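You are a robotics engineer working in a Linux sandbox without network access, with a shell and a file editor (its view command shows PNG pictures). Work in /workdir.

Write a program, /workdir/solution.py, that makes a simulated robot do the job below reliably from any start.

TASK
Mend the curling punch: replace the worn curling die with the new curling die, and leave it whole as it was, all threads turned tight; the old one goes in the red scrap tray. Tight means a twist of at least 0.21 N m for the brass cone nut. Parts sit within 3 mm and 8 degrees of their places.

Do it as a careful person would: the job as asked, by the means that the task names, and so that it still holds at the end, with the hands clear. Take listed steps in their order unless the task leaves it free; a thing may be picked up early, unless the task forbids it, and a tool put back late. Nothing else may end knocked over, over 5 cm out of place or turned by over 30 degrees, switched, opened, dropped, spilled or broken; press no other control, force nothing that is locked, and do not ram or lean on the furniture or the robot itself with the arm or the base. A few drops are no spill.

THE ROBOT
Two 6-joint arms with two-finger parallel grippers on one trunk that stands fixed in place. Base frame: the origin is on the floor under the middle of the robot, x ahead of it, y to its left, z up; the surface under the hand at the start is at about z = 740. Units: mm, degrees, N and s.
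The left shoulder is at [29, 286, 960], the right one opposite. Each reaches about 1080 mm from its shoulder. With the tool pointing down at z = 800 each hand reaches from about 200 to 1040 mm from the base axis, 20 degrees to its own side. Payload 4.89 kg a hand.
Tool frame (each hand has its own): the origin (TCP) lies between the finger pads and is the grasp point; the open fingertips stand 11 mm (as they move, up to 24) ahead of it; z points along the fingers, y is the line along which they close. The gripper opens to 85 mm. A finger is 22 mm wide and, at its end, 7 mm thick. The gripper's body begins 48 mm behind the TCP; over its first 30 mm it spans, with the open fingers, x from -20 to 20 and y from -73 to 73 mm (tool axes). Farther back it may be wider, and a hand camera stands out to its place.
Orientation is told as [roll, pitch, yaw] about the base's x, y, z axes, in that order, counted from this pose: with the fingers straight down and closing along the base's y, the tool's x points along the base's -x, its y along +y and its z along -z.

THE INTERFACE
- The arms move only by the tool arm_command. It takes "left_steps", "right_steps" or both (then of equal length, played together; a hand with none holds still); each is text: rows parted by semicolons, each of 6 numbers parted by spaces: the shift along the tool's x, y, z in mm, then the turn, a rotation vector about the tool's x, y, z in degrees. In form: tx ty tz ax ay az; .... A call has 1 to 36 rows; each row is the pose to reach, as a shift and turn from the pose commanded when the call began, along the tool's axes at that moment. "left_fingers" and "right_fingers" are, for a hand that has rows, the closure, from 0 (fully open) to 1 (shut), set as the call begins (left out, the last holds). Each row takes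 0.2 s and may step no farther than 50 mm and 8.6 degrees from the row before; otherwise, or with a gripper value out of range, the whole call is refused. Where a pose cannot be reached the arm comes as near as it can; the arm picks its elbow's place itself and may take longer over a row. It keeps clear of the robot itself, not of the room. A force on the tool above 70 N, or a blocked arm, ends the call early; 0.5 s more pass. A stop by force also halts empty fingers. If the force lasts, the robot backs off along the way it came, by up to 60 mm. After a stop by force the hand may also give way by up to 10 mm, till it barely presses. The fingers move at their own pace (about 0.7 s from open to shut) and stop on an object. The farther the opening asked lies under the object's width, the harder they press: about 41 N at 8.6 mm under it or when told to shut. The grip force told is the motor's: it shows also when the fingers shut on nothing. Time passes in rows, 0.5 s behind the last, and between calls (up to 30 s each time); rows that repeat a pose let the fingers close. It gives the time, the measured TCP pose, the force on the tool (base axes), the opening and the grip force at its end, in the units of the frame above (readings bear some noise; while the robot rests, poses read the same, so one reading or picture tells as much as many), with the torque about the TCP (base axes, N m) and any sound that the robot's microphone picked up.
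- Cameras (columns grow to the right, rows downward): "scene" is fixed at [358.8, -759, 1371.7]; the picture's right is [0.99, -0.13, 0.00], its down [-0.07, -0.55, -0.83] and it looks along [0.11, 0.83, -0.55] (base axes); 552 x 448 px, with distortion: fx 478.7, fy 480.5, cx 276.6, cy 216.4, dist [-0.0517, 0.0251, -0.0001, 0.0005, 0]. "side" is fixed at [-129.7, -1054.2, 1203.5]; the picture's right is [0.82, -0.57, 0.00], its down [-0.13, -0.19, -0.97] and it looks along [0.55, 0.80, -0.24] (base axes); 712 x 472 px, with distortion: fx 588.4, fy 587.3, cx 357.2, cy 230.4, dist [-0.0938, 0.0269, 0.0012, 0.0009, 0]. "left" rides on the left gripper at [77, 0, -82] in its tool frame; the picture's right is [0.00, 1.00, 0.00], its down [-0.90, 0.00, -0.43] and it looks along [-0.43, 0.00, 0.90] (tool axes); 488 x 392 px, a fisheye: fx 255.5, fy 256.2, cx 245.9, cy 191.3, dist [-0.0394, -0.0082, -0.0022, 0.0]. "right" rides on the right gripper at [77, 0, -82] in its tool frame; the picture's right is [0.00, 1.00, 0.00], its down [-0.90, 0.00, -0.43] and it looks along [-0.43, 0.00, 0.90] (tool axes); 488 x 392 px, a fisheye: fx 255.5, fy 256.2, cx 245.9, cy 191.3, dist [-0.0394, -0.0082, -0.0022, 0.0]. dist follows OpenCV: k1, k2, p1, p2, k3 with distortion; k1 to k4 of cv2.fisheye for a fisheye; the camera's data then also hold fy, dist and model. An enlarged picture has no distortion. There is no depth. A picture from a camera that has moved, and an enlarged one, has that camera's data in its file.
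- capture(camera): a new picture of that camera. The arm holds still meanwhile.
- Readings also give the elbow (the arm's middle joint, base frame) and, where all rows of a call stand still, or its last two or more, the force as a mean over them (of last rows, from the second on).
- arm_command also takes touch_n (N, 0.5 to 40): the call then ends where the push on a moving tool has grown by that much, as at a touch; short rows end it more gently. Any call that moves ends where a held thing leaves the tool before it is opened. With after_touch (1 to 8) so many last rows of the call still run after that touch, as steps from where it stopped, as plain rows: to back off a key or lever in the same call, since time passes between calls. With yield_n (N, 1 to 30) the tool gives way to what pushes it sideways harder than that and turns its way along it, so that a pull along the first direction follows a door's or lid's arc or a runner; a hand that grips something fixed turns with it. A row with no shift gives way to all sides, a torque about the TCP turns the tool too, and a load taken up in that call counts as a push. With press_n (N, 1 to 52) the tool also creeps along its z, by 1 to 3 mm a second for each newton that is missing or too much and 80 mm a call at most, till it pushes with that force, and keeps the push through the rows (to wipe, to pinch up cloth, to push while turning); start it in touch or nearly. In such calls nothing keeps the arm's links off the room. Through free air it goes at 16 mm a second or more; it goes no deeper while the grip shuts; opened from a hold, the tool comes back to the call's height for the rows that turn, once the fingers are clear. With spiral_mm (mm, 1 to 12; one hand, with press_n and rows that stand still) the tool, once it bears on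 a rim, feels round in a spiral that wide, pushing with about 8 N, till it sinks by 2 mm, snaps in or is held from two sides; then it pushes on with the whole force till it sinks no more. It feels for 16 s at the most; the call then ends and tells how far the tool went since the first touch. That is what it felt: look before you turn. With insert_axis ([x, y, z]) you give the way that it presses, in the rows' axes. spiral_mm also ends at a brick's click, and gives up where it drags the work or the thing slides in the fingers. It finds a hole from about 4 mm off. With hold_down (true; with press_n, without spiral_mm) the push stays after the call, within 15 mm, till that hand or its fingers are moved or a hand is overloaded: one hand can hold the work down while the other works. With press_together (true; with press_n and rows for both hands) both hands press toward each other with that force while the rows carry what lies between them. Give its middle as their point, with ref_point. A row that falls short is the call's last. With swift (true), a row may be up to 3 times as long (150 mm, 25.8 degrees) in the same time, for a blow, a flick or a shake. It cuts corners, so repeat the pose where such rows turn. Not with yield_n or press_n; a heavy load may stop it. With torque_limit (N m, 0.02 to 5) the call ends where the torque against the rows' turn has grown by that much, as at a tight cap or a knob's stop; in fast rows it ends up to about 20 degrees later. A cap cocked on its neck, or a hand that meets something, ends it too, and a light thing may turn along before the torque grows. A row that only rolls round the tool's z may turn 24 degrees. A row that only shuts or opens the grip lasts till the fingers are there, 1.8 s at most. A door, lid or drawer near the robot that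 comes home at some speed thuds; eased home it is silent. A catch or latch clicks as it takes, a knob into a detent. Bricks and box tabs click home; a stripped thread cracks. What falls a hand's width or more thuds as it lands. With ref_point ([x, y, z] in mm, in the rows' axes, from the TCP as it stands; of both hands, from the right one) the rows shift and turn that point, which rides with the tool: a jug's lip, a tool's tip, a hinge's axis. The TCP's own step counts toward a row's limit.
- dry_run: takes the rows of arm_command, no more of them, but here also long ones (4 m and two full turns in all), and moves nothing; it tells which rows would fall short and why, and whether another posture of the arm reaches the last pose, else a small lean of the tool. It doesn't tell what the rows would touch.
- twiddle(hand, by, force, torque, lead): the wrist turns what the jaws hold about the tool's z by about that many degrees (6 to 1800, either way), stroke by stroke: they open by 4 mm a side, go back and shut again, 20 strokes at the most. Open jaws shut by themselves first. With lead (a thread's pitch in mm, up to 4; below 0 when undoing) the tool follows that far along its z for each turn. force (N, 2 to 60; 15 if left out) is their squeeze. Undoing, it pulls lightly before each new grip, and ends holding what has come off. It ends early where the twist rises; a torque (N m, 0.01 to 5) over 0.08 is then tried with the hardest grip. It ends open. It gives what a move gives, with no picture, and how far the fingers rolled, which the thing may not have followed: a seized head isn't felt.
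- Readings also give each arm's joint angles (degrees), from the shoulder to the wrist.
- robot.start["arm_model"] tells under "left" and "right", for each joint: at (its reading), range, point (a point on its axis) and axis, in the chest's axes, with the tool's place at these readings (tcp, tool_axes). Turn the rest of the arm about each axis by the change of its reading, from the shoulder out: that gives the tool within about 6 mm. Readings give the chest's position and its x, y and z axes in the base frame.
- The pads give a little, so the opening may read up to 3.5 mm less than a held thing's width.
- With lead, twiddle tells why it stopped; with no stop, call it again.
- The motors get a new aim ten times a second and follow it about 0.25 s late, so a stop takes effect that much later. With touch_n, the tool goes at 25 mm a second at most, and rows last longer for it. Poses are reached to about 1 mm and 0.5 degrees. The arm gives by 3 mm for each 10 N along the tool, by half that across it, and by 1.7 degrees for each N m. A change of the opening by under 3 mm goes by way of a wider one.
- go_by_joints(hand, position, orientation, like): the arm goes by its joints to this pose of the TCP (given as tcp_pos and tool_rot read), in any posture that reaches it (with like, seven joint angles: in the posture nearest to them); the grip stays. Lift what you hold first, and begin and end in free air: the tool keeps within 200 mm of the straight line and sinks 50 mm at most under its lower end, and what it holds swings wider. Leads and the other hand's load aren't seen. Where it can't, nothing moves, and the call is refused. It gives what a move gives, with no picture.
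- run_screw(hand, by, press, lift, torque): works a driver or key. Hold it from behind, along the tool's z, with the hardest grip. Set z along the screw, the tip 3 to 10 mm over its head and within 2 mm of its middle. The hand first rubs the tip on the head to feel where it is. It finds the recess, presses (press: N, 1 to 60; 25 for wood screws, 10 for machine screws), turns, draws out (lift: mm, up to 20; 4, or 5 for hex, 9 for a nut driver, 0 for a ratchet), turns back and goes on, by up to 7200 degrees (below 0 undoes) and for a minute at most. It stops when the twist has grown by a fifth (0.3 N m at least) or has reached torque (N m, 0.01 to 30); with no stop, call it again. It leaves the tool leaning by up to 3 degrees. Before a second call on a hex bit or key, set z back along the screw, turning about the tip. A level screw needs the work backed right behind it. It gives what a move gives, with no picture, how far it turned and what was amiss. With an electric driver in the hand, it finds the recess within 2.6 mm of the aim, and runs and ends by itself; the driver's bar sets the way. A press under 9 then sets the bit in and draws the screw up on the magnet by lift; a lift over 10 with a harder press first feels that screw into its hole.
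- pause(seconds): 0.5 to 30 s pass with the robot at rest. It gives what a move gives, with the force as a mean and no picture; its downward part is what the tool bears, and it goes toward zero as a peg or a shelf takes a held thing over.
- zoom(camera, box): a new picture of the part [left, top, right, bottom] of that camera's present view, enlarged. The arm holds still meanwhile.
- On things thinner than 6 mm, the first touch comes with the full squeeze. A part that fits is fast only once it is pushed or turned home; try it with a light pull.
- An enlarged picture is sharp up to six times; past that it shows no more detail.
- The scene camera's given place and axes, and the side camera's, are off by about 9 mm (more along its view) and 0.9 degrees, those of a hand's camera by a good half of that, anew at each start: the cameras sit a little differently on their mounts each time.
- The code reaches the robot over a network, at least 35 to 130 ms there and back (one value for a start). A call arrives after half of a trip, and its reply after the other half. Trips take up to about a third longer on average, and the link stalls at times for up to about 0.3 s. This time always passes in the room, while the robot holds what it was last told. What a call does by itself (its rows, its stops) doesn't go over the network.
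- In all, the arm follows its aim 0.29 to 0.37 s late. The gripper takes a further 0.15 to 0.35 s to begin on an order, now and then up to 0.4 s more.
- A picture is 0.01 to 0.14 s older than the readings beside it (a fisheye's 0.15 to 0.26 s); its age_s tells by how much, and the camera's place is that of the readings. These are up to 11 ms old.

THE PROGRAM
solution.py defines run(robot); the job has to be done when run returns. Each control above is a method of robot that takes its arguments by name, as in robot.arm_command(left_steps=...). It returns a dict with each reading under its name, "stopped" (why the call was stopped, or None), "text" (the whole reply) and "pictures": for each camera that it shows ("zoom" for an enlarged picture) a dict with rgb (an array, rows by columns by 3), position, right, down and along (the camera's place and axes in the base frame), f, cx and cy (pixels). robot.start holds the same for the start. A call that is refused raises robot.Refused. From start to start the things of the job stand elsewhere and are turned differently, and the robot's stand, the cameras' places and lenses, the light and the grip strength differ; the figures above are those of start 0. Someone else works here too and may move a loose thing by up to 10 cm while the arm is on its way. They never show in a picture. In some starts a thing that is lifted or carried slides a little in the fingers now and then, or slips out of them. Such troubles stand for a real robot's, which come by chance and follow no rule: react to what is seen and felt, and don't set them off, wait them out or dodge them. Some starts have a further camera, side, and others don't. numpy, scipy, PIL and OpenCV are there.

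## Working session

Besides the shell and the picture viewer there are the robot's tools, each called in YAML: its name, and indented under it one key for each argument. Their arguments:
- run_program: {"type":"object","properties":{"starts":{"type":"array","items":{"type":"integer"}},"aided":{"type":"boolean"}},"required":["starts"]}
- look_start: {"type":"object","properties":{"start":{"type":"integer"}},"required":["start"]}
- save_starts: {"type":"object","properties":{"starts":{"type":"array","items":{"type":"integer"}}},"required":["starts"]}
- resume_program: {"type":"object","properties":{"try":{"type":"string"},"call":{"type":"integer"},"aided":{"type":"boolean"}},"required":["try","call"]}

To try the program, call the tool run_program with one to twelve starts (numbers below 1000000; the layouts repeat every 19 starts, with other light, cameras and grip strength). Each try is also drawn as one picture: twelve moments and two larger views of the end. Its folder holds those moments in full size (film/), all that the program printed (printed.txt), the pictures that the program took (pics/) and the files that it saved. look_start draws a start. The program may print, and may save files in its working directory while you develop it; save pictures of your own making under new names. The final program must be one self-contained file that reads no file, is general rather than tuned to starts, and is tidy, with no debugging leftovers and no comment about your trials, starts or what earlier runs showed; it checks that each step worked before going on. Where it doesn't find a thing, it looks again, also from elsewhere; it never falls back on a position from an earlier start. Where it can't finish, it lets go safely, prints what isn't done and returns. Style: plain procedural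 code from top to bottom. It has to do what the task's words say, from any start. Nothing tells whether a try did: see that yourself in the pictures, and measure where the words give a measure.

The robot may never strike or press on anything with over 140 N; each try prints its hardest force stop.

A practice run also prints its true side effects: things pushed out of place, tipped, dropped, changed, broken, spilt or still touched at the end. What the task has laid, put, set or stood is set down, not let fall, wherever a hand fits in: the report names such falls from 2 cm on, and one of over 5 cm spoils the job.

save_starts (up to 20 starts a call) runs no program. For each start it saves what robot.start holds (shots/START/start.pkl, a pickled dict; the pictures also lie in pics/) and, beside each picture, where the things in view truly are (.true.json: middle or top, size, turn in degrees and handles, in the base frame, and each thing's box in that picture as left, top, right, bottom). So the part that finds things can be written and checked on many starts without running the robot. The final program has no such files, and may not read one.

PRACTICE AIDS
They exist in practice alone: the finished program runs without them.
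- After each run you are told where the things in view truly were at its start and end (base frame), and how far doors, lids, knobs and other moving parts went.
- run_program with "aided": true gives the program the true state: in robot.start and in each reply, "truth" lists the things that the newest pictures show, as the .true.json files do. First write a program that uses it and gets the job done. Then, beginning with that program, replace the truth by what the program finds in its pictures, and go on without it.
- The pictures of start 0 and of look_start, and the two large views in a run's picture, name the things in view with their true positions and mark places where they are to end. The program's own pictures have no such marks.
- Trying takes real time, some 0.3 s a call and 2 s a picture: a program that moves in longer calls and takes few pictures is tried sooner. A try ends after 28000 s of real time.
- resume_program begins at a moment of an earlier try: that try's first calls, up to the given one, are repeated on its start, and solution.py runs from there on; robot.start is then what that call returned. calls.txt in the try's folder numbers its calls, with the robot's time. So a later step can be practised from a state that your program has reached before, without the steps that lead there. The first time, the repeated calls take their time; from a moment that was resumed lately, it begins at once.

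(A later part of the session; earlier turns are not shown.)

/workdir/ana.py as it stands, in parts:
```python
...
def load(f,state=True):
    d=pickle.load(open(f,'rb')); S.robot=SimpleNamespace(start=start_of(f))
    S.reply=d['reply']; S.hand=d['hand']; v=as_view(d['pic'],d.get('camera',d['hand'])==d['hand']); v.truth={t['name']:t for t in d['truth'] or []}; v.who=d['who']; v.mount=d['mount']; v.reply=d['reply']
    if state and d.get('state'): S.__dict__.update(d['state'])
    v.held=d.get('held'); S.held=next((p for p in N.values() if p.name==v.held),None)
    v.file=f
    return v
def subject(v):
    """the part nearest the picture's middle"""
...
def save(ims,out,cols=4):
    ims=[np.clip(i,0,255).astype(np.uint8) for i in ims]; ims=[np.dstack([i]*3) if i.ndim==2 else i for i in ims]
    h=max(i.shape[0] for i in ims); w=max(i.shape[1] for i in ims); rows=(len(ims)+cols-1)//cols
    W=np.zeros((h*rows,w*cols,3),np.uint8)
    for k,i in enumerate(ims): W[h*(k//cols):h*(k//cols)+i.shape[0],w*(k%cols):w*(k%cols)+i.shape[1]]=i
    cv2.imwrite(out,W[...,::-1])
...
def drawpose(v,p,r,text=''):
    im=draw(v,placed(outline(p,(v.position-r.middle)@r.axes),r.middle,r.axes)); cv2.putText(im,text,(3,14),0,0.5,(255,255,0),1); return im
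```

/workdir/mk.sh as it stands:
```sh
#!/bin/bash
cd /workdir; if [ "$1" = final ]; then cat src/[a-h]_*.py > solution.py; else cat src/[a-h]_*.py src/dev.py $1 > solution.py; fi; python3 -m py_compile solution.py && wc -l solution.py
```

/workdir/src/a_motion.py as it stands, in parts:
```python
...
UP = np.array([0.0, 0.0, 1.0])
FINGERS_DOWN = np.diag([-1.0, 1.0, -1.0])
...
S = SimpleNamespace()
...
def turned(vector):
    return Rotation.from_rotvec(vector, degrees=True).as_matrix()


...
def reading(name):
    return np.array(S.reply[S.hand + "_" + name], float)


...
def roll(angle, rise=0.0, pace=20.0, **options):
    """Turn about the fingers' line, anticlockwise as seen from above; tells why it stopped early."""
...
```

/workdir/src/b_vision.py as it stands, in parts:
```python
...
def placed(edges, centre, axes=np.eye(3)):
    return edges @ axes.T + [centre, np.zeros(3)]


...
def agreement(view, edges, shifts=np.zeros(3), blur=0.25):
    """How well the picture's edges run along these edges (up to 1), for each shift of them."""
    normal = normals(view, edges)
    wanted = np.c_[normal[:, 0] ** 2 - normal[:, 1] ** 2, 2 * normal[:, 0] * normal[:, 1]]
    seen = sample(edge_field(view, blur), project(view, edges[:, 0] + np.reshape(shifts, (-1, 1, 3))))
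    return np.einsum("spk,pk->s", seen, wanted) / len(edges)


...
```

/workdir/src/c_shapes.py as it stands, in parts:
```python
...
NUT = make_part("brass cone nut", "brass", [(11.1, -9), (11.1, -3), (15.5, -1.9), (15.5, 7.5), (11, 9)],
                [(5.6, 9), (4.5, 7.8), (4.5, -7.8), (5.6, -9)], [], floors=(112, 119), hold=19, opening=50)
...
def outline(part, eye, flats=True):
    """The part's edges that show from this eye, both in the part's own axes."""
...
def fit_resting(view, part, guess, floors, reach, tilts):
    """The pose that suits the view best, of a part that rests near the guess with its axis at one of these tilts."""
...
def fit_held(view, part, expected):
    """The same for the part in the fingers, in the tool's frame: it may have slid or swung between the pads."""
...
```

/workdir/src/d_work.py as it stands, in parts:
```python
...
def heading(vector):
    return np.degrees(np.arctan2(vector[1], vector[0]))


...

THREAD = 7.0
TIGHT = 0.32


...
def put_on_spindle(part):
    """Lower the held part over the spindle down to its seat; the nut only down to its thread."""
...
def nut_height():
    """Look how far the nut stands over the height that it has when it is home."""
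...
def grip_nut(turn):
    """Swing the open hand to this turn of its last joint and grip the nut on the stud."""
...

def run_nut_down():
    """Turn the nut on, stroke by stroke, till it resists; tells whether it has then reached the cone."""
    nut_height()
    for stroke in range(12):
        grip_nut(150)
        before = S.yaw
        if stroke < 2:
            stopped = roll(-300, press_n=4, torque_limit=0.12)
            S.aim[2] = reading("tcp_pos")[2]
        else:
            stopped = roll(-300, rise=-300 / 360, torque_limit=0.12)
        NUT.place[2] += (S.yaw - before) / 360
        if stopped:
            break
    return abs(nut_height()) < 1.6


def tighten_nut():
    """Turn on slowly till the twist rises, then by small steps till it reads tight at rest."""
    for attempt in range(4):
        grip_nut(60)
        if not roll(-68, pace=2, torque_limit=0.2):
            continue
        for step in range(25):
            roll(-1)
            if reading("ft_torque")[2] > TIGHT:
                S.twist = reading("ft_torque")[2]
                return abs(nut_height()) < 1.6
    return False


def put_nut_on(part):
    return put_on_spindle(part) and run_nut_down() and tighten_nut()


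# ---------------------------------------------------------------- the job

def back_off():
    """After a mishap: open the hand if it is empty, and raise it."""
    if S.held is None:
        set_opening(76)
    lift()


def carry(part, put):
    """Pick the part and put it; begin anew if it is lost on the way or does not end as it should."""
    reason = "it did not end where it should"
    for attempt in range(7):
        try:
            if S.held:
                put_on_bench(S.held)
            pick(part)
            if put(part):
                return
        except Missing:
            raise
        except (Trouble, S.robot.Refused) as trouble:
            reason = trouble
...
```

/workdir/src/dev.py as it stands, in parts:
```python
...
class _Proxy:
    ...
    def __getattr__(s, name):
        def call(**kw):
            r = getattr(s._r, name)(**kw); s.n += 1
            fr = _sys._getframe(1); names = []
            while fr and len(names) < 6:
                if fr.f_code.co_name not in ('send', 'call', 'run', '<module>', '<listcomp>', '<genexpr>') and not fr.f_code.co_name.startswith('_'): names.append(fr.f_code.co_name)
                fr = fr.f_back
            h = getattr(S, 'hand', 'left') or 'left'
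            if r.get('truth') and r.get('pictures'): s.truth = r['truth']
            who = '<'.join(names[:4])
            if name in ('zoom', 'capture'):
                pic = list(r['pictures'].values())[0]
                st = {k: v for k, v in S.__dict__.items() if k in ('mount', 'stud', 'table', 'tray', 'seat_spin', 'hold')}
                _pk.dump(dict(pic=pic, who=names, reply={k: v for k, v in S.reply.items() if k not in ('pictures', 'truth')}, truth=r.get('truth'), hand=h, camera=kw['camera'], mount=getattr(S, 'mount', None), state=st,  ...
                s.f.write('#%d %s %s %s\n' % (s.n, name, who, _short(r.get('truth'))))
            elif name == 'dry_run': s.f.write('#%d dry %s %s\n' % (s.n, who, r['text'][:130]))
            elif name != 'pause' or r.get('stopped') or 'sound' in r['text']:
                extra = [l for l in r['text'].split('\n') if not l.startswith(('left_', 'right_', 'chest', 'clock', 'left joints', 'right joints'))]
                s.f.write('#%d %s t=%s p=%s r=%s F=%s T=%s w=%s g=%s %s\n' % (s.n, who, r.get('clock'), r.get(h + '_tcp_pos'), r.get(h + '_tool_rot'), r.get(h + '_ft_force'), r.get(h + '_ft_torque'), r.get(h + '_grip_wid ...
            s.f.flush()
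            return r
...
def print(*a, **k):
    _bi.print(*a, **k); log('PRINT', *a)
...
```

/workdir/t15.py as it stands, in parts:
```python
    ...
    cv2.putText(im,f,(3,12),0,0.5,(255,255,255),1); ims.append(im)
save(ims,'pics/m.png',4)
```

```bash
cd /workdir && python3 - <<'EOF'
p='/workdir/src/d_work.py'; s=open(p).read()
def rep(a,b):
    global s
    assert s.count(a)==1,(a,s.count(a))
    s=s.replace(a,b)
rep('''THREAD = 7.0
TIGHT = 0.32
''','''THREAD, HOME = 7.0, 3.0
TIGHT, TIGHT_ENOUGH = 0.32, 0.26
''')
i=s.index('def run_nut_down'); j=s.index('# ---------------------------------------------------------------- the job')
s=s[:i]+'''def tighten_nut():
    """Turn on slowly till the twist rises, then by small steps till it reads tight at rest."""
    S.twist = 0.0
    grip_nut(75)
    if roll(-68, pace=2, torque_limit=0.2):
        for step in range(25):
            roll(-3)
            S.reply = S.robot.pause(seconds=1.5)
            S.twist = max(S.twist, reading("ft_torque")[2])
            if S.twist > TIGHT:
                break
    return nut_height() < HOME and S.twist > TIGHT_ENOUGH


def screw_nut_on():
    """Turn the nut on, stroke by stroke, and tighten it; False if it jams before it is home."""
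    nut_height()
    for stroke in range(16):
        grip_nut(150)
        before = S.yaw
        if stroke < 2:
            stopped = roll(-300, press_n=4, torque_limit=0.12)
            S.aim[2] = reading("tcp_pos")[2]
        else:
            stopped = roll(-300, rise=-300 / 360, torque_limit=0.12)
        turn = before - S.yaw
        NUT.place[2] = max(NUT.place[2] - turn / 360, S.table + NUT.seat)
        if stopped and nut_height() < HOME:
            if tighten_nut():
                return True
        elif turn < 45:
            break
    return False


def put_nut_on(part):
    return put_on_spindle(part) and screw_nut_on()


'''+s[j:]
open(p,'w').write(s)
p='/workdir/src/dev.py'; s=open(p).read()
rep('''elif name != 'pause' or r.get('stopped')''','''elif name != 'pause' or 'tighten' in who or r.get('stopped')''')
open(p,'w').write(s)
EOF
./mk.sh; grep -E "roll<unscrew" runs/017_start21/log.txt | head -3 | cut -c1-200; python3 - <<'EOF'
import pickle
d=pickle.load(open('/workdir/runs/017_start21/v036.pkl','rb'))
for t in d['truth']:
    if 'nut' in t['name']: print(t)
EOF
```

```text
1329 solution.py
#45 roll<unscrew_nut<take<pick t=65.4 p=[385.2, 59.5, 880.9] r=[-0.1, 0.2, 117.4] F=[-0.8, -1.8, -0.4] T=[0.01, 0.01, -0.02] w=30.9 g=39.0 
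#52 roll<unscrew_nut<take<pick t=80.0 p=[385.0, 59.7, 881.7] r=[-0.2, -0.1, 117.3] F=[0.1, -0.6, -0.6] T=[0.02, -0.01, -0.02] w=30.4 g=39.4 
#59 roll<unscrew_nut<take<pick t=94.1 p=[385.0, 59.8, 883.0] r=[0.0, 0.3, 117.6] F=[0.8, -4.9, -1.1] T=[-0.01, -0.02, -0.02] w=30.6 g=38.7 
{'name': 'brass cone nut', 'centre': [385.0, 60.0, 861.0], 'size': [31.0, 31.0, 18.0], 'yaw': -90.0, 'tilt': 0, 'foot_top_z': [852.0, 870.0]}
```

run_program:
  starts: [31,32,33,34,35,36,37,38]
  aided: true

```text
start 31: the program ran to its end; ended at 1147 s after 592 calls; force stops 0; side effects: none; picture: runs/018_start31/film.png
truly, at the start (base frame, mm): new curling die middle [408.0, -23.0, 748.0], turned -43.0 degrees; nylon pilot cone middle [485.0, -90.0, 835.0], turned -90.0 degrees; brass cone nut middle [485.0, -90.0, 861.0], turned -90.0 degrees; worn curling die middle [485.0, -90.0, 810.0], turned -90.0 degrees; red scrap tray top [528.0, -214.0, 744.0], turned -76.0 degrees; brass ejector middle [579.0, 295.0, 774.0], turned -90.0 degrees; brass ejector middle [637.0, 295.0, 774.0], turned -90.0 degrees; curling punch leaflet middle [756.0, 25.0, 873.0], turned -77.0 degrees; brass ejector middle [695.0, 295.0, 774.0], turned -90.0 degrees; brass ejector middle [753.0, 295.0, 774.0], turned -90.0 degrees; nylon cup mould middle [595.0, 378.0, 764.0], turned -90.0 degrees; five-cup stack middle [700.0, -480.0, 773.0], turned -140.0 degrees; brass ejector middle [811.0, 295.0, 774.0], turned -90.0 degrees; nylon cup mould middle [692.0, 378.0, 764.0], turned -90.0 degrees; five-cup stack middle [670.0, -575.0, 773.0], turned -70.0 degrees; red scrap tray middle [528.0, -214.0, 751.0], turned -76.0 degrees
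truly, at the end (base frame, mm): new curling die middle [565.0, -1.0, 748.0], turned -23.0 degrees; nylon pilot cone middle [437.0, 102.0, 757.0], turned -95.0 degrees; brass cone nut middle [496.0, 46.0, 749.0], turned 155.0 degrees; worn curling die middle [530.0, -215.0, 752.0], turned -120.0 degrees; red scrap tray top [528.0, -214.0, 744.0], turned -76.0 degrees; curling punch leaflet middle [756.0, 25.0, 873.0], turned -77.0 degrees; red scrap tray middle [528.0, -214.0, 751.0], turned -76.0 degrees; brass ejector middle [579.0, 295.0, 774.0], turned -90.0 degrees; brass ejector middle [637.0, 295.0, 774.0], turned -90.0 degrees; brass ejector middle [695.0, 295.0, 774.0], turned -90.0 degrees; brass ejector middle [753.0, 295.0, 774.0], turned -90.0 degrees; nylon cup mould middle [595.0, 475.0, 764.0], turned -90.0 degrees; brass ejector middle [811.0, 295.0, 774.0], turned -90.0 degrees; nylon cup mould middle [595.0, 378.0, 764.0], turned -90.0 degrees; nylon cup mould middle [692.0, 378.0, 764.0], turned -90.0 degrees; nylon cup mould middle [692.0, 475.0, 764.0], turned -90.0 degrees
Trying again: the worn die slipped out of the fingers.
Trying again: the new die does not go down the spindle.
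Trying again: the new die does not go down the spindle.
Trying again: the new die does not go down the spindle.
Trying again: the new die does not go down the spindle.
Trying again: the new die does not go down the spindle.
Trying again: the new die does not go down the spindle.
Trying again: the new die does not go down the spindle.
Stopped: the new die does not go down the spindle. Not done: fit new die, fit cone, fit and tighten nut, check scrap tray.
robot time 1147.1 real 1542

start 32: the program ran to its end; ended at 726 s after 411 calls; force stops 0; side effects: none; picture: runs/018_start32/film.png
truly, at the start (base frame, mm): new curling die middle [261.0, 22.0, 748.0], turned -36.0 degrees; nylon pilot cone middle [385.0, 10.0, 835.0], turned -90.0 degrees; brass cone nut middle [385.0, 10.0, 861.0], turned -90.0 degrees; worn curling die middle [385.0, 10.0, 810.0], turned -90.0 degrees; red scrap tray top [317.0, -104.0, 744.0], turned -71.0 degrees; curling punch leaflet middle [586.0, 120.0, 873.0], turned -84.0 degrees; brass ejector middle [595.0, 395.0, 774.0], turned -90.0 degrees; brass ejector middle [653.0, 395.0, 774.0], turned -90.0 degrees; brass ejector middle [537.0, 395.0, 774.0], turned -90.0 degrees; brass ejector middle [711.0, 395.0, 774.0], turned -90.0 degrees; brass ejector middle [479.0, 395.0, 774.0], turned -90.0 degrees; five-cup stack middle [600.0, -380.0, 773.0], turned -140.0 degrees; blue clamp bell middle [695.0, 474.0, 765.0], turned -90.0 degrees; nylon cup mould middle [592.0, 478.0, 764.0], turned -90.0 degrees; five-cup stack middle [705.0, -370.0, 773.0], turned -90.0 degrees; five-cup stack middle [570.0, -475.0, 773.0], turned -70.0 degrees
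truly, at the end (base frame, mm): new curling die middle [385.0, 10.0, 810.0], turned -30.0 degrees; nylon pilot cone middle [385.0, 10.0, 835.0], turned -90.0 degrees; brass cone nut middle [385.0, 10.0, 861.0], turned 82.0 degrees; worn curling die middle [317.0, -104.0, 752.0], turned -117.0 degrees; red scrap tray top [317.0, -104.0, 744.0], turned -71.0 degrees; five-cup stack middle [570.0, -475.0, 773.0], turned -70.0 degrees; curling punch leaflet middle [586.0, 120.0, 873.0], turned -84.0 degrees; five-cup stack middle [600.0, -380.0, 773.0], turned -140.0 degrees; red scrap tray middle [317.0, -104.0, 751.0], turned -71.0 degrees; five-cup stack middle [675.0, -465.0, 773.0], turned -15.0 degrees
The punch is mended; the nut bore a twist of 0.27 N m.
robot time 725.5 real 1022

start 33: the program ran to its end; ended at 1252 s after 693 calls; force stops 0; side effects: none; picture: runs/018_start33/film.png
truly, at the start (base frame, mm): new curling die middle [407.0, 174.0, 748.0], turned 23.0 degrees; nylon pilot cone middle [535.0, 110.0, 835.0], turned -90.0 degrees; brass cone nut middle [535.0, 110.0, 861.0], turned -90.0 degrees; worn curling die middle [535.0, 110.0, 810.0], turned -90.0 degrees; red scrap tray top [445.0, 37.0, 744.0], turned -113.0 degrees; brass ejector middle [629.0, 495.0, 774.0], turned -90.0 degrees; brass ejector middle [687.0, 495.0, 774.0], turned -90.0 degrees; brass ejector middle [745.0, 495.0, 774.0], turned -90.0 degrees; brass ejector middle [803.0, 495.0, 774.0], turned -90.0 degrees; nylon cup mould middle [645.0, 578.0, 764.0], turned -90.0 degrees; red scrap tray middle [445.0, 37.0, 751.0], turned -113.0 degrees; nylon cup mould middle [742.0, 578.0, 764.0], turned -90.0 degrees; brass ejector middle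 [861.0, 495.0, 774.0], turned -90.0 degrees; nylon cup mould middle [645.0, 675.0, 764.0], turned -90.0 degrees; blue clamp bell middle [845.0, 574.0, 765.0], turned -90.0 degrees; nylon cup mould middle [742.0, 675.0, 764.0], turned -90.0 degrees
truly, at the end (base frame, mm): new curling die middle [535.0, 110.0, 810.0], turned 25.0 degrees; nylon pilot cone middle [535.0, 110.0, 835.0], turned -170.0 degrees; brass cone nut middle [535.0, 110.0, 861.0], turned 80.0 degrees; worn curling die middle [447.0, 38.0, 752.0], turned -66.0 degrees; red scrap tray top [445.0, 37.0, 744.0], turned -113.0 degrees; curling punch leaflet middle [767.0, 174.0, 873.0], turned -84.0 degrees; red scrap tray middle [445.0, 37.0, 751.0], turned -113.0 degrees
The punch is mended; the nut bore a twist of 0.31 N m.
robot time 1251.5 real 1827

start 34: the program ran to its end; ended at 431 s after 250 calls; force stops 0; side effects: none; picture: runs/018_start34/film.png
truly, at the start (base frame, mm): new curling die middle [316.0, 135.0, 748.0], turned 111.0 degrees; nylon pilot cone middle [385.0, 60.0, 835.0], turned -90.0 degrees; brass cone nut middle [385.0, 60.0, 861.0], turned -90.0 degrees; worn curling die middle [385.0, 60.0, 810.0], turned -90.0 degrees; red scrap tray top [297.0, -56.0, 744.0], turned -70.0 degrees; brass ejector middle [595.0, 445.0, 774.0], turned -90.0 degrees; curling punch leaflet middle [643.0, 102.0, 873.0], turned -88.0 degrees; brass ejector middle [537.0, 445.0, 774.0], turned -90.0 degrees; brass ejector middle [653.0, 445.0, 774.0], turned -90.0 degrees; brass ejector middle [479.0, 445.0, 774.0], turned -90.0 degrees; brass ejector middle [711.0, 445.0, 774.0], turned -90.0 degrees; nylon cup mould middle [592.0, 528.0, 764.0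], turned -90.0 degrees; blue clamp bell middle [695.0, 524.0, 765.0], turned -90.0 degrees; five-cup stack middle [600.0, -330.0, 773.0], turned -140.0 degrees; nylon cup mould middle [495.0, 528.0, 764.0], turned -90.0 degrees; five-cup stack middle [705.0, -320.0, 773.0], turned -90.0 degrees
truly, at the end (base frame, mm): new curling die middle [385.0, 60.0, 810.0], turned 92.0 degrees; nylon pilot cone middle [289.0, 337.0, 757.0], turned -90.0 degrees; brass cone nut middle [394.0, 205.0, 749.0], turned 47.0 degrees; worn curling die middle [297.0, -58.0, 752.0], turned -117.0 degrees; red scrap tray top [297.0, -56.0, 744.0], turned -70.0 degrees; brass ejector middle [479.0, 445.0, 774.0], turned -90.0 degrees; brass ejector middle [537.0, 445.0, 774.0], turned -90.0 degrees; nylon cup mould middle [495.0, 528.0, 764.0], turned -90.0 degrees; brass ejector middle [595.0, 445.0, 774.0], turned -90.0 degrees; five-cup stack middle [570.0, -425.0, 773.0], turned -70.0 degrees; nylon cup mould middle [495.0, 625.0, 764.0], turned -90.0 degrees; nylon cup mould middle [592.0, 528.0, 764.0], turned -90.0 degrees; brass ejector middle [653.0, 445.0, 774.0], turned -90.0 degrees; five-cup stack middle [600.0, -330.0, 773.0], turned -140.0 degrees; five-cup stack middle [675.0, -415.0, 773.0], turned -15.0 degrees; red scrap tray middle [297.0, -56.0, 751.0], turned -70.0 degrees
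Trying again: a move was cut short (out of reach).
Trying again: a move was cut short (out of reach).
Trying again: a move was cut short (out of reach).
Trying again: a move was cut short (out of reach).
Trying again: a move was cut short (out of reach).
Trying again: a move was cut short (out of reach).
Trying again: a move was cut short (out of reach).
Stopped: a move was cut short (out of reach). Not done: fit cone, fit and tighten nut, check scrap tray.
robot time 430.7 real 536

start 35: the program ran to its end; ended at 681 s after 381 calls; force stops 0; side effects: none; picture: runs/018_start35/film.png
truly, at the start (base frame, mm): new curling die middle [277.0, -16.0, 748.0], turned 37.0 degrees; nylon pilot cone middle [385.0, -40.0, 835.0], turned -90.0 degrees; brass cone nut middle [385.0, -40.0, 861.0], turned -90.0 degrees; worn curling die middle [385.0, -40.0, 810.0], turned -90.0 degrees; red scrap tray top [357.0, 98.0, 744.0], turned -100.0 degrees; curling punch leaflet middle [618.0, 74.0, 873.0], turned -83.0 degrees; brass ejector middle [537.0, 345.0, 774.0], turned -90.0 degrees; brass ejector middle [479.0, 345.0, 774.0], turned -90.0 degrees; brass ejector middle [595.0, 345.0, 774.0], turned -90.0 degrees; five-cup stack middle [705.0, -420.0, 773.0], turned -90.0 degrees; five-cup stack middle [600.0, -430.0, 773.0], turned -140.0 degrees; brass ejector middle [653.0, 345.0, 774.0], turned -90.0 degrees; brass ejector middle [711.0, 345.0, 774.0], turned -90.0 degrees; five-cup stack middle [675.0, -515.0, 773.0], turned -15.0 degrees; red scrap tray middle [357.0, 98.0, 751.0], turned -100.0 degrees; nylon cup mould middle [495.0, 428.0, 764.0], turned -90.0 degrees
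truly, at the end (base frame, mm): new curling die middle [385.0, -40.0, 810.0], turned 33.0 degrees; nylon pilot cone middle [385.0, -40.0, 835.0], turned -91.0 degrees; brass cone nut middle [385.0, -40.0, 861.0], turned 37.0 degrees; worn curling die middle [357.0, 96.0, 752.0], turned -144.0 degrees; red scrap tray top [357.0, 98.0, 744.0], turned -100.0 degrees; nylon cup mould middle [495.0, 525.0, 764.0], turned -90.0 degrees; brass ejector middle [479.0, 345.0, 774.0], turned -90.0 degrees; nylon cup mould middle [495.0, 428.0, 764.0], turned -90.0 degrees; brass ejector middle [537.0, 345.0, 774.0], turned -90.0 degrees; nylon cup mould middle [592.0, 525.0, 764.0], turned -90.0 degrees; curling punch leaflet middle [618.0, 74.0, 873.0], turned -83.0 degrees; nylon cup mould middle [592.0, 428.0, 764.0], turned -90.0 degrees; brass ejector middle [595.0, 345.0, 774.0], turned -90.0 degrees; red scrap tray middle [357.0, 98.0, 751.0], turned -100.0 degrees; brass ejector middle [653.0, 345.0, 774.0], turned -90.0 degrees; nylon cup mould middle [689.0, 525.0, 764.0], turned -90.0 degrees
Trying again: the pilot cone slipped out of the fingers.
Trying again: the pilot cone slipped out of the fingers.
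The punch is mended; the nut bore a twist of 0.31 N m.
robot time 681.0 real 914

start 36: the program ran to its end; ended at 748 s after 409 calls; force stops 0; side effects: none; picture: runs/018_start36/film.png
truly, at the start (base frame, mm): new curling die middle [461.0, 149.0, 748.0], turned -130.0 degrees; nylon pilot cone middle [435.0, 10.0, 835.0], turned -90.0 degrees; brass cone nut middle [435.0, 10.0, 861.0], turned -90.0 degrees; worn curling die middle [435.0, 10.0, 810.0], turned -90.0 degrees; red scrap tray top [414.0, -121.0, 744.0], turned -100.0 degrees; curling punch leaflet middle [636.0, 72.0, 873.0], turned -95.0 degrees; brass ejector middle [587.0, 395.0, 774.0], turned -90.0 degrees; brass ejector middle [645.0, 395.0, 774.0], turned -90.0 degrees; brass ejector middle [529.0, 395.0, 774.0], turned -90.0 degrees; brass ejector middle [703.0, 395.0, 774.0], turned -90.0 degrees; brass ejector middle [761.0, 395.0, 774.0], turned -90.0 degrees; red scrap tray middle [414.0, -121.0, 751.0], turned -100.0 degrees; nylon cup mould middle [545.0, 478.0, 764.0], turned -90.0 degrees; nylon cup mould middle [642.0, 478.0, 764.0], turned -90.0 degrees; five-cup stack middle [650.0, -380.0, 773.0], turned -140.0 degrees; blue clamp bell middle [745.0, 474.0, 765.0], turned -90.0 degrees
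truly, at the end (base frame, mm): new curling die middle [435.0, 10.0, 810.0], turned -152.0 degrees; nylon pilot cone middle [435.0, 10.0, 835.0], turned -74.0 degrees; brass cone nut middle [435.0, 10.0, 861.0], turned 46.0 degrees; worn curling die middle [415.0, -121.0, 752.0], turned -144.0 degrees; red scrap tray top [415.0, -121.0, 744.0], turned -100.0 degrees; curling punch leaflet middle [636.0, 72.0, 873.0], turned -95.0 degrees; five-cup stack middle [620.0, -475.0, 773.0], turned -70.0 degrees; red scrap tray middle [415.0, -121.0, 751.0], turned -100.0 degrees; five-cup stack middle [650.0, -380.0, 773.0], turned -140.0 degrees; five-cup stack middle [725.0, -465.0, 773.0], turned -15.0 degrees
The punch is mended; the nut bore a twist of 0.30 N m.
robot time 747.9 real 1028

start 37: the program ran to its end; ended at 606 s after 341 calls; force stops 0; side effects: none; picture: runs/018_start37/film.png
truly, at the start (base frame, mm): new curling die middle [385.0, 159.0, 748.0], turned 111.0 degrees; nylon pilot cone middle [385.0, 10.0, 835.0], turned -90.0 degrees; brass cone nut middle [385.0, 10.0, 861.0], turned -90.0 degrees; worn curling die middle [385.0, 10.0, 810.0], turned -90.0 degrees; red scrap tray top [301.0, -118.0, 744.0], turned -111.0 degrees; curling punch leaflet middle [581.0, 88.0, 873.0], turned -97.0 degrees; brass ejector middle [537.0, 395.0, 774.0], turned -90.0 degrees; brass ejector middle [595.0, 395.0, 774.0], turned -90.0 degrees; brass ejector middle [479.0, 395.0, 774.0], turned -90.0 degrees; brass ejector middle [653.0, 395.0, 774.0], turned -90.0 degrees; brass ejector middle [711.0, 395.0, 774.0], turned -90.0 degrees; five-cup stack middle [600.0, -380.0, 773.0], turned -140.0 degrees; nylon cup mould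 middle [592.0, 478.0, 764.0], turned -90.0 degrees; nylon cup mould middle [495.0, 478.0, 764.0], turned -90.0 degrees; five-cup stack middle [705.0, -370.0, 773.0], turned -90.0 degrees
truly, at the end (base frame, mm): new curling die middle [385.0, 10.0, 810.0], turned 91.0 degrees; nylon pilot cone middle [385.0, 10.0, 835.0], turned -126.0 degrees; brass cone nut middle [385.0, 10.0, 861.0], turned 75.0 degrees; worn curling die middle [302.0, -119.0, 752.0], turned -66.0 degrees; red scrap tray top [301.0, -118.0, 744.0], turned -111.0 degrees; curling punch leaflet middle [581.0, 88.0, 873.0], turned -97.0 degrees; five-cup stack middle [570.0, -475.0, 773.0], turned -70.0 degrees; five-cup stack middle [600.0, -380.0, 773.0], turned -140.0 degrees; red scrap tray middle [301.0, -118.0, 751.0], turned -111.0 degrees; five-cup stack middle [675.0, -465.0, 773.0], turned -15.0 degrees
The punch is mended; the nut bore a twist of 0.29 N m.
robot time 606.2 real 818

start 38: the program ran to its end; ended at 638 s after 348 calls; force stops 0; side effects: none; picture: runs/018_start38/film.png
truly, at the start (base frame, mm): new curling die middle [468.0, 133.0, 748.0], turned 66.0 degrees; nylon pilot cone middle [485.0, -90.0, 835.0], turned -90.0 degrees; brass cone nut middle [485.0, -90.0, 861.0], turned -90.0 degrees; worn curling die middle [485.0, -90.0, 810.0], turned -90.0 degrees; red scrap tray top [397.0, -187.0, 744.0], turned -59.0 degrees; brass ejector middle [579.0, 295.0, 774.0], turned -90.0 degrees; brass ejector middle [637.0, 295.0, 774.0], turned -90.0 degrees; brass ejector middle [695.0, 295.0, 774.0], turned -90.0 degrees; brass ejector middle [753.0, 295.0, 774.0], turned -90.0 degrees; nylon cup mould middle [595.0, 378.0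, 764.0], turned -90.0 degrees; brass ejector middle [811.0, 295.0, 774.0], turned -90.0 degrees; nylon cup mould middle [692.0, 378.0, 764.0], turned -90.0 degrees; curling punch leaflet middle [780.0, -33.0, 873.0], turned -81.0 degrees; blue clamp bell middle [795.0, 374.0, 765.0], turned -90.0 degrees; red scrap tray middle [397.0, -187.0, 751.0], turned -59.0 degrees; nylon cup mould middle [595.0, 475.0, 764.0], turned -90.0 degrees
truly, at the end (base frame, mm): new curling die middle [485.0, -90.0, 810.0], turned 89.0 degrees; nylon pilot cone middle [485.0, -90.0, 835.0], turned -110.0 degrees; brass cone nut middle [485.0, -90.0, 861.0], turned 28.0 degrees; worn curling die middle [399.0, -188.0, 752.0], turned -105.0 degrees; red scrap tray top [397.0, -187.0, 744.0], turned -59.0 degrees; nylon cup mould middle [595.0, 475.0, 764.0], turned -90.0 degrees; red scrap tray middle [397.0, -187.0, 751.0], turned -59.0 degrees; nylon cup mould middle [595.0, 378.0, 764.0], turned -90.0 degrees; curling punch leaflet middle [780.0, -33.0, 873.0], turned -81.0 degrees; brass ejector middle [579.0, 295.0, 774.0], turned -90.0 degrees; nylon cup mould middle [692.0, 475.0, 764.0], turned -90.0 degrees; brass ejector middle [637.0, 295.0, 774.0], turned -90.0 degrees
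The punch is mended; the nut bore a twist of 0.28 N m.
robot time 637.6 real 854
```

```bash
cd /workdir && for s in 32 33 36 38; do echo "== $s"; grep -E "tighten_nut|nut_height [-0-9]|roll<screw" runs/018_start$s/log.txt | awk '/roll<screw/{printf "\nSTROKE%s ", ($0~/stopped/?"(stop)":"")} /roll<tighten/{if($0~/stopped/) printf "[slowstop] "} /^#[0-9]+ tighten_nut/{match($0,/T=\[[^]]*\]/); t=substr($0,RSTART,RLENGTH); n=split(t,a,","); printf "%s ", substr(a[3],2,length(a[3])-2)} />> nut_height/{printf "h=%s ",$3}' | grep -v '^STROKE $' | cut -c1-260; grep -m1 "roll<tighten" runs/018_start$s/log.txt | grep -o "g=[0-9.]*"; done
```

```text
== 32
h=-0.75 h=7.00 
STROKE(stop) h=0.25 [slowstop] 0.06 0.08 0.09 0.05 0.1 0.03 0.13 0.21 0.07 0.16 0.08 0.12 0.03 -0.07 0.08 -0.06 0.16 0.18 0.05 0.14 0.05 -0.02 -0.16 0.2 0.08 h=-0.50 
STROKE(stop) h=-0.50 [slowstop] 0.05 -0.09 0.02 0.19 0.16 0.19 0.14 0.11 -0.11 0.0 0.23 0.15 0.27 0.21 0.11 -0.08 -0.09 -0.09 0.13 0.14 0.12 0.17 0.22 -0.07 0.1 h=0.25 
g=38.8
== 33
h=-0.25 h=7.25 
STROKE(stop) h=0.25 [slowstop] 0.09 0.1 0.11 0.13 0.06 0.06 0.11 0.17 0.11 0.18 0.18 0.14 0.17 0.11 -0.01 -0.01 0.15 0.06 0.03 0.03 0.15 0.03 0.03 0.11 -0.02 h=-0.75 
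STROKE(stop) h=-0.50 [slowstop] 0.16 0.23 0.19 0.18 0.12 -0.02 0.08 -0.03 0.11 0.04 0.12 0.07 0.08 0.25 0.05 0.09 -0.06 -0.02 0.18 0.26 0.22 0.01 0.22 0.12 0.02 h=-2.00 
STROKE(stop) h=-0.50 [slowstop] 0.03 -0.05 0.02 0.08 0.06 0.13 0.1 0.06 0.04 0.06 0.12 0.11 0.09 0.14 0.03 0.19 0.13 0.01 -0.15 -0.07 0.06 0.22 0.17 -0.07 0.12 h=-1.50 
STROKE(stop) h=-0.50 [slowstop] 0.19 0.18 0.1 0.1 -0.03 -0.01 0.02 0.06 0.14 0.14 0.08 0.09 0.01 0.05 0.26 0.23 0.16 0.1 0.21 0.05 -0.11 -0.17 0.07 0.03 0.01 h=-1.25 
STROKE(stop) h=-0.50 [slowstop] 0.23 0.15 0.2 0.14 0.16 0.06 -0.04 -0.09 -0.02 0.13 0.18 0.18 -0.04 -0.04 0.1 0.06 0.13 0.13 0.11 0.1 -0.06 0.15 -0.13 -0.04 0.24 h=-1.00 
STROKE(stop) h=-0.75 [slowstop] 0.18 0.15 0.19 0.16 0.18 0.08 0.04 -0.15 0.12 0.15 0.13 0.06 -0.01 0.05 0.14 0.0 0.31 0.08 0.15 0.09 0.13 0.03 -0.05 -0.07 -0.07 h=-0.25 
g=35.4
== 36
h=-0.75 h=7.50 
STROKE(stop) h=-1.50 [slowstop] 0.02 0.1 0.07 0.14 0.09 0.13 0.07 0.07 0.08 0.1 0.11 0.12 -0.01 0.04 0.13 0.14 -0.03 -0.06 0.23 0.16 0.21 0.03 -0.02 0.05 0.17 h=0.00 
STROKE(stop) h=-1.00 [slowstop] 0.17 0.15 0.14 0.08 0.03 0.06 0.06 0.09 0.09 0.15 0.08 0.21 0.0 -0.05 -0.03 0.17 0.08 0.29 0.28 0.14 -0.05 0.25 -0.09 0.11 0.3 h=0.50 
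g=31.1
== 38
h=-0.50 h=7.50 
STROKE(stop) h=-1.75 [slowstop] 0.06 0.02 0.11 0.1 0.11 0.08 0.09 0.07 0.04 0.11 -0.05 0.17 0.16 0.23 0.28 0.16 0.25 -0.02 0.15 0.21 0.14 0.1 -0.12 -0.15 0.08 h=0.50 
g=37.4
```

```bash
cd /workdir && n=$(grep -n "PRINT Trying again: a move" runs/018_start34/log.txt | head -1 | cut -d: -f1); sed -n "$((n-7)),$((n+3))p" runs/018_start34/log.txt | cut -c1-360; echo; grep -n -E "measure_seat|fit_resting worn" runs/018_start31/log.txt | cut -c1-200;  n=$(grep -n "PRINT Trying again: the new die does" runs/018_start31/log.txt | head -1 | cut -d: -f1); sed -n "$((n-38)),$((n-20))p" runs/018_start31/log.txt | cut -c1-230
```

```text
   >> part_guesses pilot cone [[289.04, 334.2, 774.2], [389.04, 198.2, 774.2], [541.04, 282.2, 774.2], [553.04, -89.8, 774.2]] 
   >> clear_yaw [-75.00, 0.00] 
#201 move<travel<take<pick t=360.2 p=[288.8, 333.8, 918.5] r=[-0.1, -0.1, -75.1] F=[0.5, -0.5, -0.6] T=[-0.01, 0.0, 0.03] w=61.9 g=0.0 
#203 zoom close_view<look_at<take<pick new c 385 60 810 y92 t0 | nylon 289 337 757 y-90 t0 | brass 394 205 749 y47 t0 | worn  297 -58 752 y-117 t0 | red s 297 -56 751 y-70 t0
   >> fit_resting pilot cone middle=[289.09, 337.27, 757.2] axes=[-0.0, 0.0, 1.0] match=1.17 
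   >> clear_yaw [-75.00, 0.00] 
#204 move<travel<take<pick t=363.7 p=[289.6, 337.1, 831.0] r=[-0.1, -0.1, -75.1] F=[-0.9, -0.6, 0.7] T=[0.0, 0.02, 0.04] w=61.9 g=0.1 left hand out of reach, approached as far as the arm can: row 4 (row 4: the arm would meet the robot's body; short by 11.0 mm and 0.0 degrees)
   >> PRINT Trying again: a move was cut short (out of reach).
#206 set_opening<back_off<carry<fit_cone t=366.6 p=[289.5, 337.1, 831.0] r=[-0.1, -0.1, -75.1] F=[1.3, 0.1, -1.1] T=[0.0, -0.01, -0.01] w=75.9 g=0.0 
#207 move<lift<back_off<carry t=368.6 p=[289.2, 336.3, 918.0] r=[-0.1, -0.1, -75.1] F=[-0.6, 0.1, 0.0] T=[-0.02, 0.0, 0.04] w=75.9 g=0.1 
   >> clear_yaw [-75.00, 0.00] 

142:   >> fit_resting worn die middle=[485.23, -89.91, 809.9] axes=[0.0, 0.0, 1.0] match=1.12 
145:   >> fit_resting worn die middle=[485.24, -89.91, 809.9] axes=[0.0, 0.0, 1.0] match=1.11 
155:   >> fit_resting worn die middle=[485.28, -90.13, 809.9] axes=[0.0, 0.0, 1.0] match=1.11 
174:   >> fit_resting worn die middle=[529.82, -215.48, 751.9] axes=[0.0, -0.0, 1.0] match=1.18 
181:#173 move<travel<measure_seat<fit_new_die t=309.5 p=[484.4, -90.4, 917.3] r=[0.0, -0.1, -0.1] F=[-0.4, -1.4, 0.3] T=[0.0, 0.02, -0.01] w=85.3 g=0.0 
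182:#175 zoom close_view<measure_seat<fit_new_die new c 408 -23 748 y-43 t0 | nylon 437 102 757 y-95 t0 | brass 496 46 749 y155 t0 | worn  530 -215 752 y-120 t0 | red s 528 -214 751 y-76 t0
183:   >> measure_seat None 29.84
#188 move<lift<take<pick t=332.1 p=[407.9, -23.0, 917.4] r=[-0.1, -0.1, -15.2] F=[0.6, -0.5, -1.8] T=[-0.03, 0.01, 0.03] w=57.4 g=44.1 
#189 move<travel<put_on_spindle<carry t=333.8 p=[484.9, -89.8, 918.0] r=[-0.1, -0.1, -15.1] F=[-0.3, 0.6, -3.1] T=[-0.01, 0.01, 0.01] w=57.4 g=43.6 
#191 zoom close_view<look_in_hand<put_on_spindle<carry new c 485 -90 904 y-40 t0 | nylon 437 102 757 y-95 t0 | brass 496 46 749 y155 t0 | worn  530 -215 752 y-120 t0 | red s 528 -214 751 y-76 t0
   >> fit_held new die middle=[0.14, -0.2, 14.96] axes=[-0.0, -0.0, -1.0] match=0.78 
#192 move<bring<put_on_spindle<carry t=338.0 p=[484.9, -89.6, 905.4] r=[-0.1, 0.0, -34.8] F=[-0.9, 1.0, -2.6] T=[-0.01, -0.01, 0.01] w=57.4 g=43.9 
#193 move<bring<put_on_spindle<carry t=345.9 p=[485.5, -89.9, 835.6] r=[-0.2, 0.0, -34.8] F=[-1.3, -1.7, 0.7] T=[-0.03, 0.01, -0.01] w=57.4 g=43.4 
#194 move<bring<put_on_spindle<carry t=347.1 p=[485.4, -89.9, 835.6] r=[-0.2, 0.0, -34.8] F=[0.3, -0.7, -2.9] T=[0.02, 0.02, 0.0] w=57.4 g=43.3 stopped in row 3 (right hand): TOUCH
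#195 put_on_spindle<carry<fit_new_die t=352.6 p=[485.2, -90.2, 835.6] r=[0.5, -0.2, -35.2] F=[0.5, 0.6, -2.8] T=[0.02, -0.02, 0.01] w=57.4 g=43.9 the right tool went since the first touch: [-0.2, -0.2, 0.0] stopped in row 2 (right
#196 move<bring<put_on_spindle<carry t=353.8 p=[485.2, -90.2, 835.6] r=[0.5, -0.2, -35.2] F=[0.7, 2.0, -3.0] T=[0.01, 0.0, -0.01] w=57.4 g=44.2 stopped in row 3 (right hand): TOUCH
#197 move<put_on_spindle<carry<fit_new_die t=355.5 p=[485.1, -90.0, 840.9] r=[0.5, -0.2, -35.2] F=[-0.8, -0.8, -2.4] T=[0.02, 0.01, 0.03] w=57.4 g=43.8 
#199 zoom close_view<look_in_hand<put_on_spindle<carry new c 485 -90 826 y-60 t1 | nylon 437 102 757 y-95 t0 | brass 496 46 749 y155 t0 | worn  530 -215 752 y-120 t0 | red s 528 -214 751 y-76 t0
   >> fit_held new die middle=[0.17, -0.19, 14.89] axes=[-0.0, 0.0, -1.0] match=0.62 
#200 move<bring<put_on_spindle<carry t=359.2 p=[485.1, -90.0, 840.9] r=[0.5, -0.2, -35.2] F=[-0.4, 0.7, -2.6] T=[0.0, -0.02, -0.01] w=57.4 g=43.5 
#201 move<bring<put_on_spindle<carry t=360.9 p=[485.2, -90.3, 835.7] r=[0.5, -0.2, -35.2] F=[-0.5, -0.8, -2.9] T=[-0.04, 0.0, 0.01] w=57.4 g=43.8 stopped in row 5 (right hand): TOUCH
#202 put_on_spindle<carry<fit_new_die t=366.5 p=[485.0, -90.6, 835.7] r=[1.2, -0.1, -35.4] F=[0.7, 0.9, -3.1] T=[0.05, 0.03, 0.04] w=57.4 g=44.2 the right tool went since the first touch: [-0.3, -0.5, 0.1] stopped in row 2 (right 
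#203 move<bring<put_on_spindle<carry t=367.6 p=[485.0, -90.5, 835.7] r=[1.2, -0.1, -35.3] F=[0.0, 0.9, -2.2] T=[-0.01, -0.02, 0.01] w=57.4 g=43.8 stopped in row 3 (right hand): TOUCH
#204 move<put_on_spindle<carry<fit_new_die t=369.4 p=[485.1, -90.4, 840.2] r=[0.7, -0.1, -35.3] F=[0.3, -0.3, -2.6] T=[0.0, -0.02, -0.03] w=57.4 g=43.8 
#206 zoom close_view<look_in_hand<put_on_spindle<carry new c 485 -90 826 y-60 t1 | nylon 437 102 757 y-95 t0 | brass 496 46 749 y155 t0 | worn  530 -215 752 y-120 t0 | red s 528 -214 751 y-76 t0
   >> fit_held new die middle=[0.09, -0.27, 14.89] axes=[-0.0, -0.0, -1.0] match=0.63 
```

```bash
cd /workdir && grep -E "zoom.*nut_height" runs/018_start33/log.txt | awk '{for(i=1;i<=NF;i++) if($i=="brass") printf "%s z%s %s\n",$1,$(i+3),$(i+4)}' | tr '\n' ';'; echo; for s in 32 35 36 37 38; do grep -E "zoom.*nut_height" runs/018_start$s/log.txt | awk '{for(i=1;i<=NF;i++) if($i=="brass") printf "%s z%s %s\n",$1,$(i+3),$(i+4)}' | tr '\n' ';'; echo; done; grep -E "put_on_bench|put_at" runs/018_start34/log.txt | grep -E "release" | cut -c1-150; cat > t18.py <<'EOF'
from ana import *
ims=[]
for f in sys.argv[1:]:
    v=load('runs/'+f+'.pkl'); p,t=subject(v); c=np.array(t['centre'])
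    if v.held:
        r=fit_held(v,p,SimpleNamespace(middle=np.array([0,0,p.hold]),axes=FINGERS_DOWN)); m=v.tool[0]+v.tool[1]@r.middle; ax=v.tool[1]@r.axes
    else: r=fit_resting(v,p,c,[c[2]-740-p.half],4,[0]); m,ax=r.middle,r.axes
    print(f,'true',t['yaw']%60,'fit',heading(ax[:,0])%60, m-c)
    print(np.array([agreement(v,placed(outline(p,(v.position-m)@turned(s*UP)),m,turned(s*UP)),blur=0.4)[0] for s in range(0,60,3)]))
    ims+= [v.rgb, drawpose(v,p,SimpleNamespace(middle=m,axes=ax))]
save(ims,'pics/m.png',4)
EOF
grep -E "zoom.*look_at<take" runs/018_start31/log.txt | sed -n 6,9p | cut -c1-80; python3 t18.py 018_start31/v191 018_start31/v199
```

```text
#40 z861 y-90;#247 z868 y151;#291 z861 y138;#350 z861 y106;#359 z861 y115;#418 z861 y102;#427 z861 y103;#486 z861 y95;#495 z861 y95;#554 z861 y89;#563 z861 y89;#622 z861 y84;#631 z861 y85;#690 z861 y80;
#40 z861 y-90;#237 z868 y111;#281 z861 y104;#340 z861 y85;#349 z861 y85;#408 z861 y82;
#40 z861 y-90;#275 z868 y86;#319 z861 y85;#378 z861 y37;
#40 z861 y-90;#235 z868 y109;#279 z861 y105;#338 z861 y56;#347 z861 y56;#406 z861 y46;
#40 z861 y-90;#235 z868 y126;#279 z861 y118;#338 z861 y75;
#40 z861 y-90;#242 z868 y92;#286 z861 y78;#345 z861 y28;
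#105 set_opening<release<set_down<put_at t=188.8 p=[392.8, 204.4, 767.3] r=[-0.2, -1.4, 15.0] F=[0.6, 0.2, 1.0] T=[0.02, 0.01, -0.02] w=49.5 g=0.1 
#127 set_opening<release<set_down<put_at t=226.8 p=[336.0, 264.1, 767.6] r=[0.1, 0.0, 0.0] F=[0.7, -0.5, -0.1] T=[0.03, 0.04, 0.01] w=61.6 g=0.1 
#184 zoom close_view<look_at<take<pick new c 408 -23 748 y-43 t0 | nylon 437 102
#240 zoom close_view<look_at<take<pick new c 565 -2 748 y-25 t0 | nylon 437 102 
#243 zoom close_view<look_at<take<pick new c 565 -2 748 y-25 t0 | nylon 437 102 
#299 zoom close_view<look_at<take<pick new c 565 -2 748 y-25 t0 | nylon 437 102 
018_start31/v191 true 20.0 fit 49.90280105690126 [-0.36  0.21 -0.97]
[0.73 0.7  0.68 0.68 0.67 0.66 0.67 0.66 0.67 0.66 0.68 0.69 0.72 0.73 0.77 0.78 0.79 0.78 0.78 0.76]
018_start31/v199 true 0.0 fit 29.800186477691444 [ 0.01 -0.01 -0.03]
[0.56 0.55 0.56 0.55 0.57 0.57 0.6  0.6  0.62 0.62 0.62 0.62 0.6  0.59 0.58 0.57 0.56 0.56 0.55 0.56]
```

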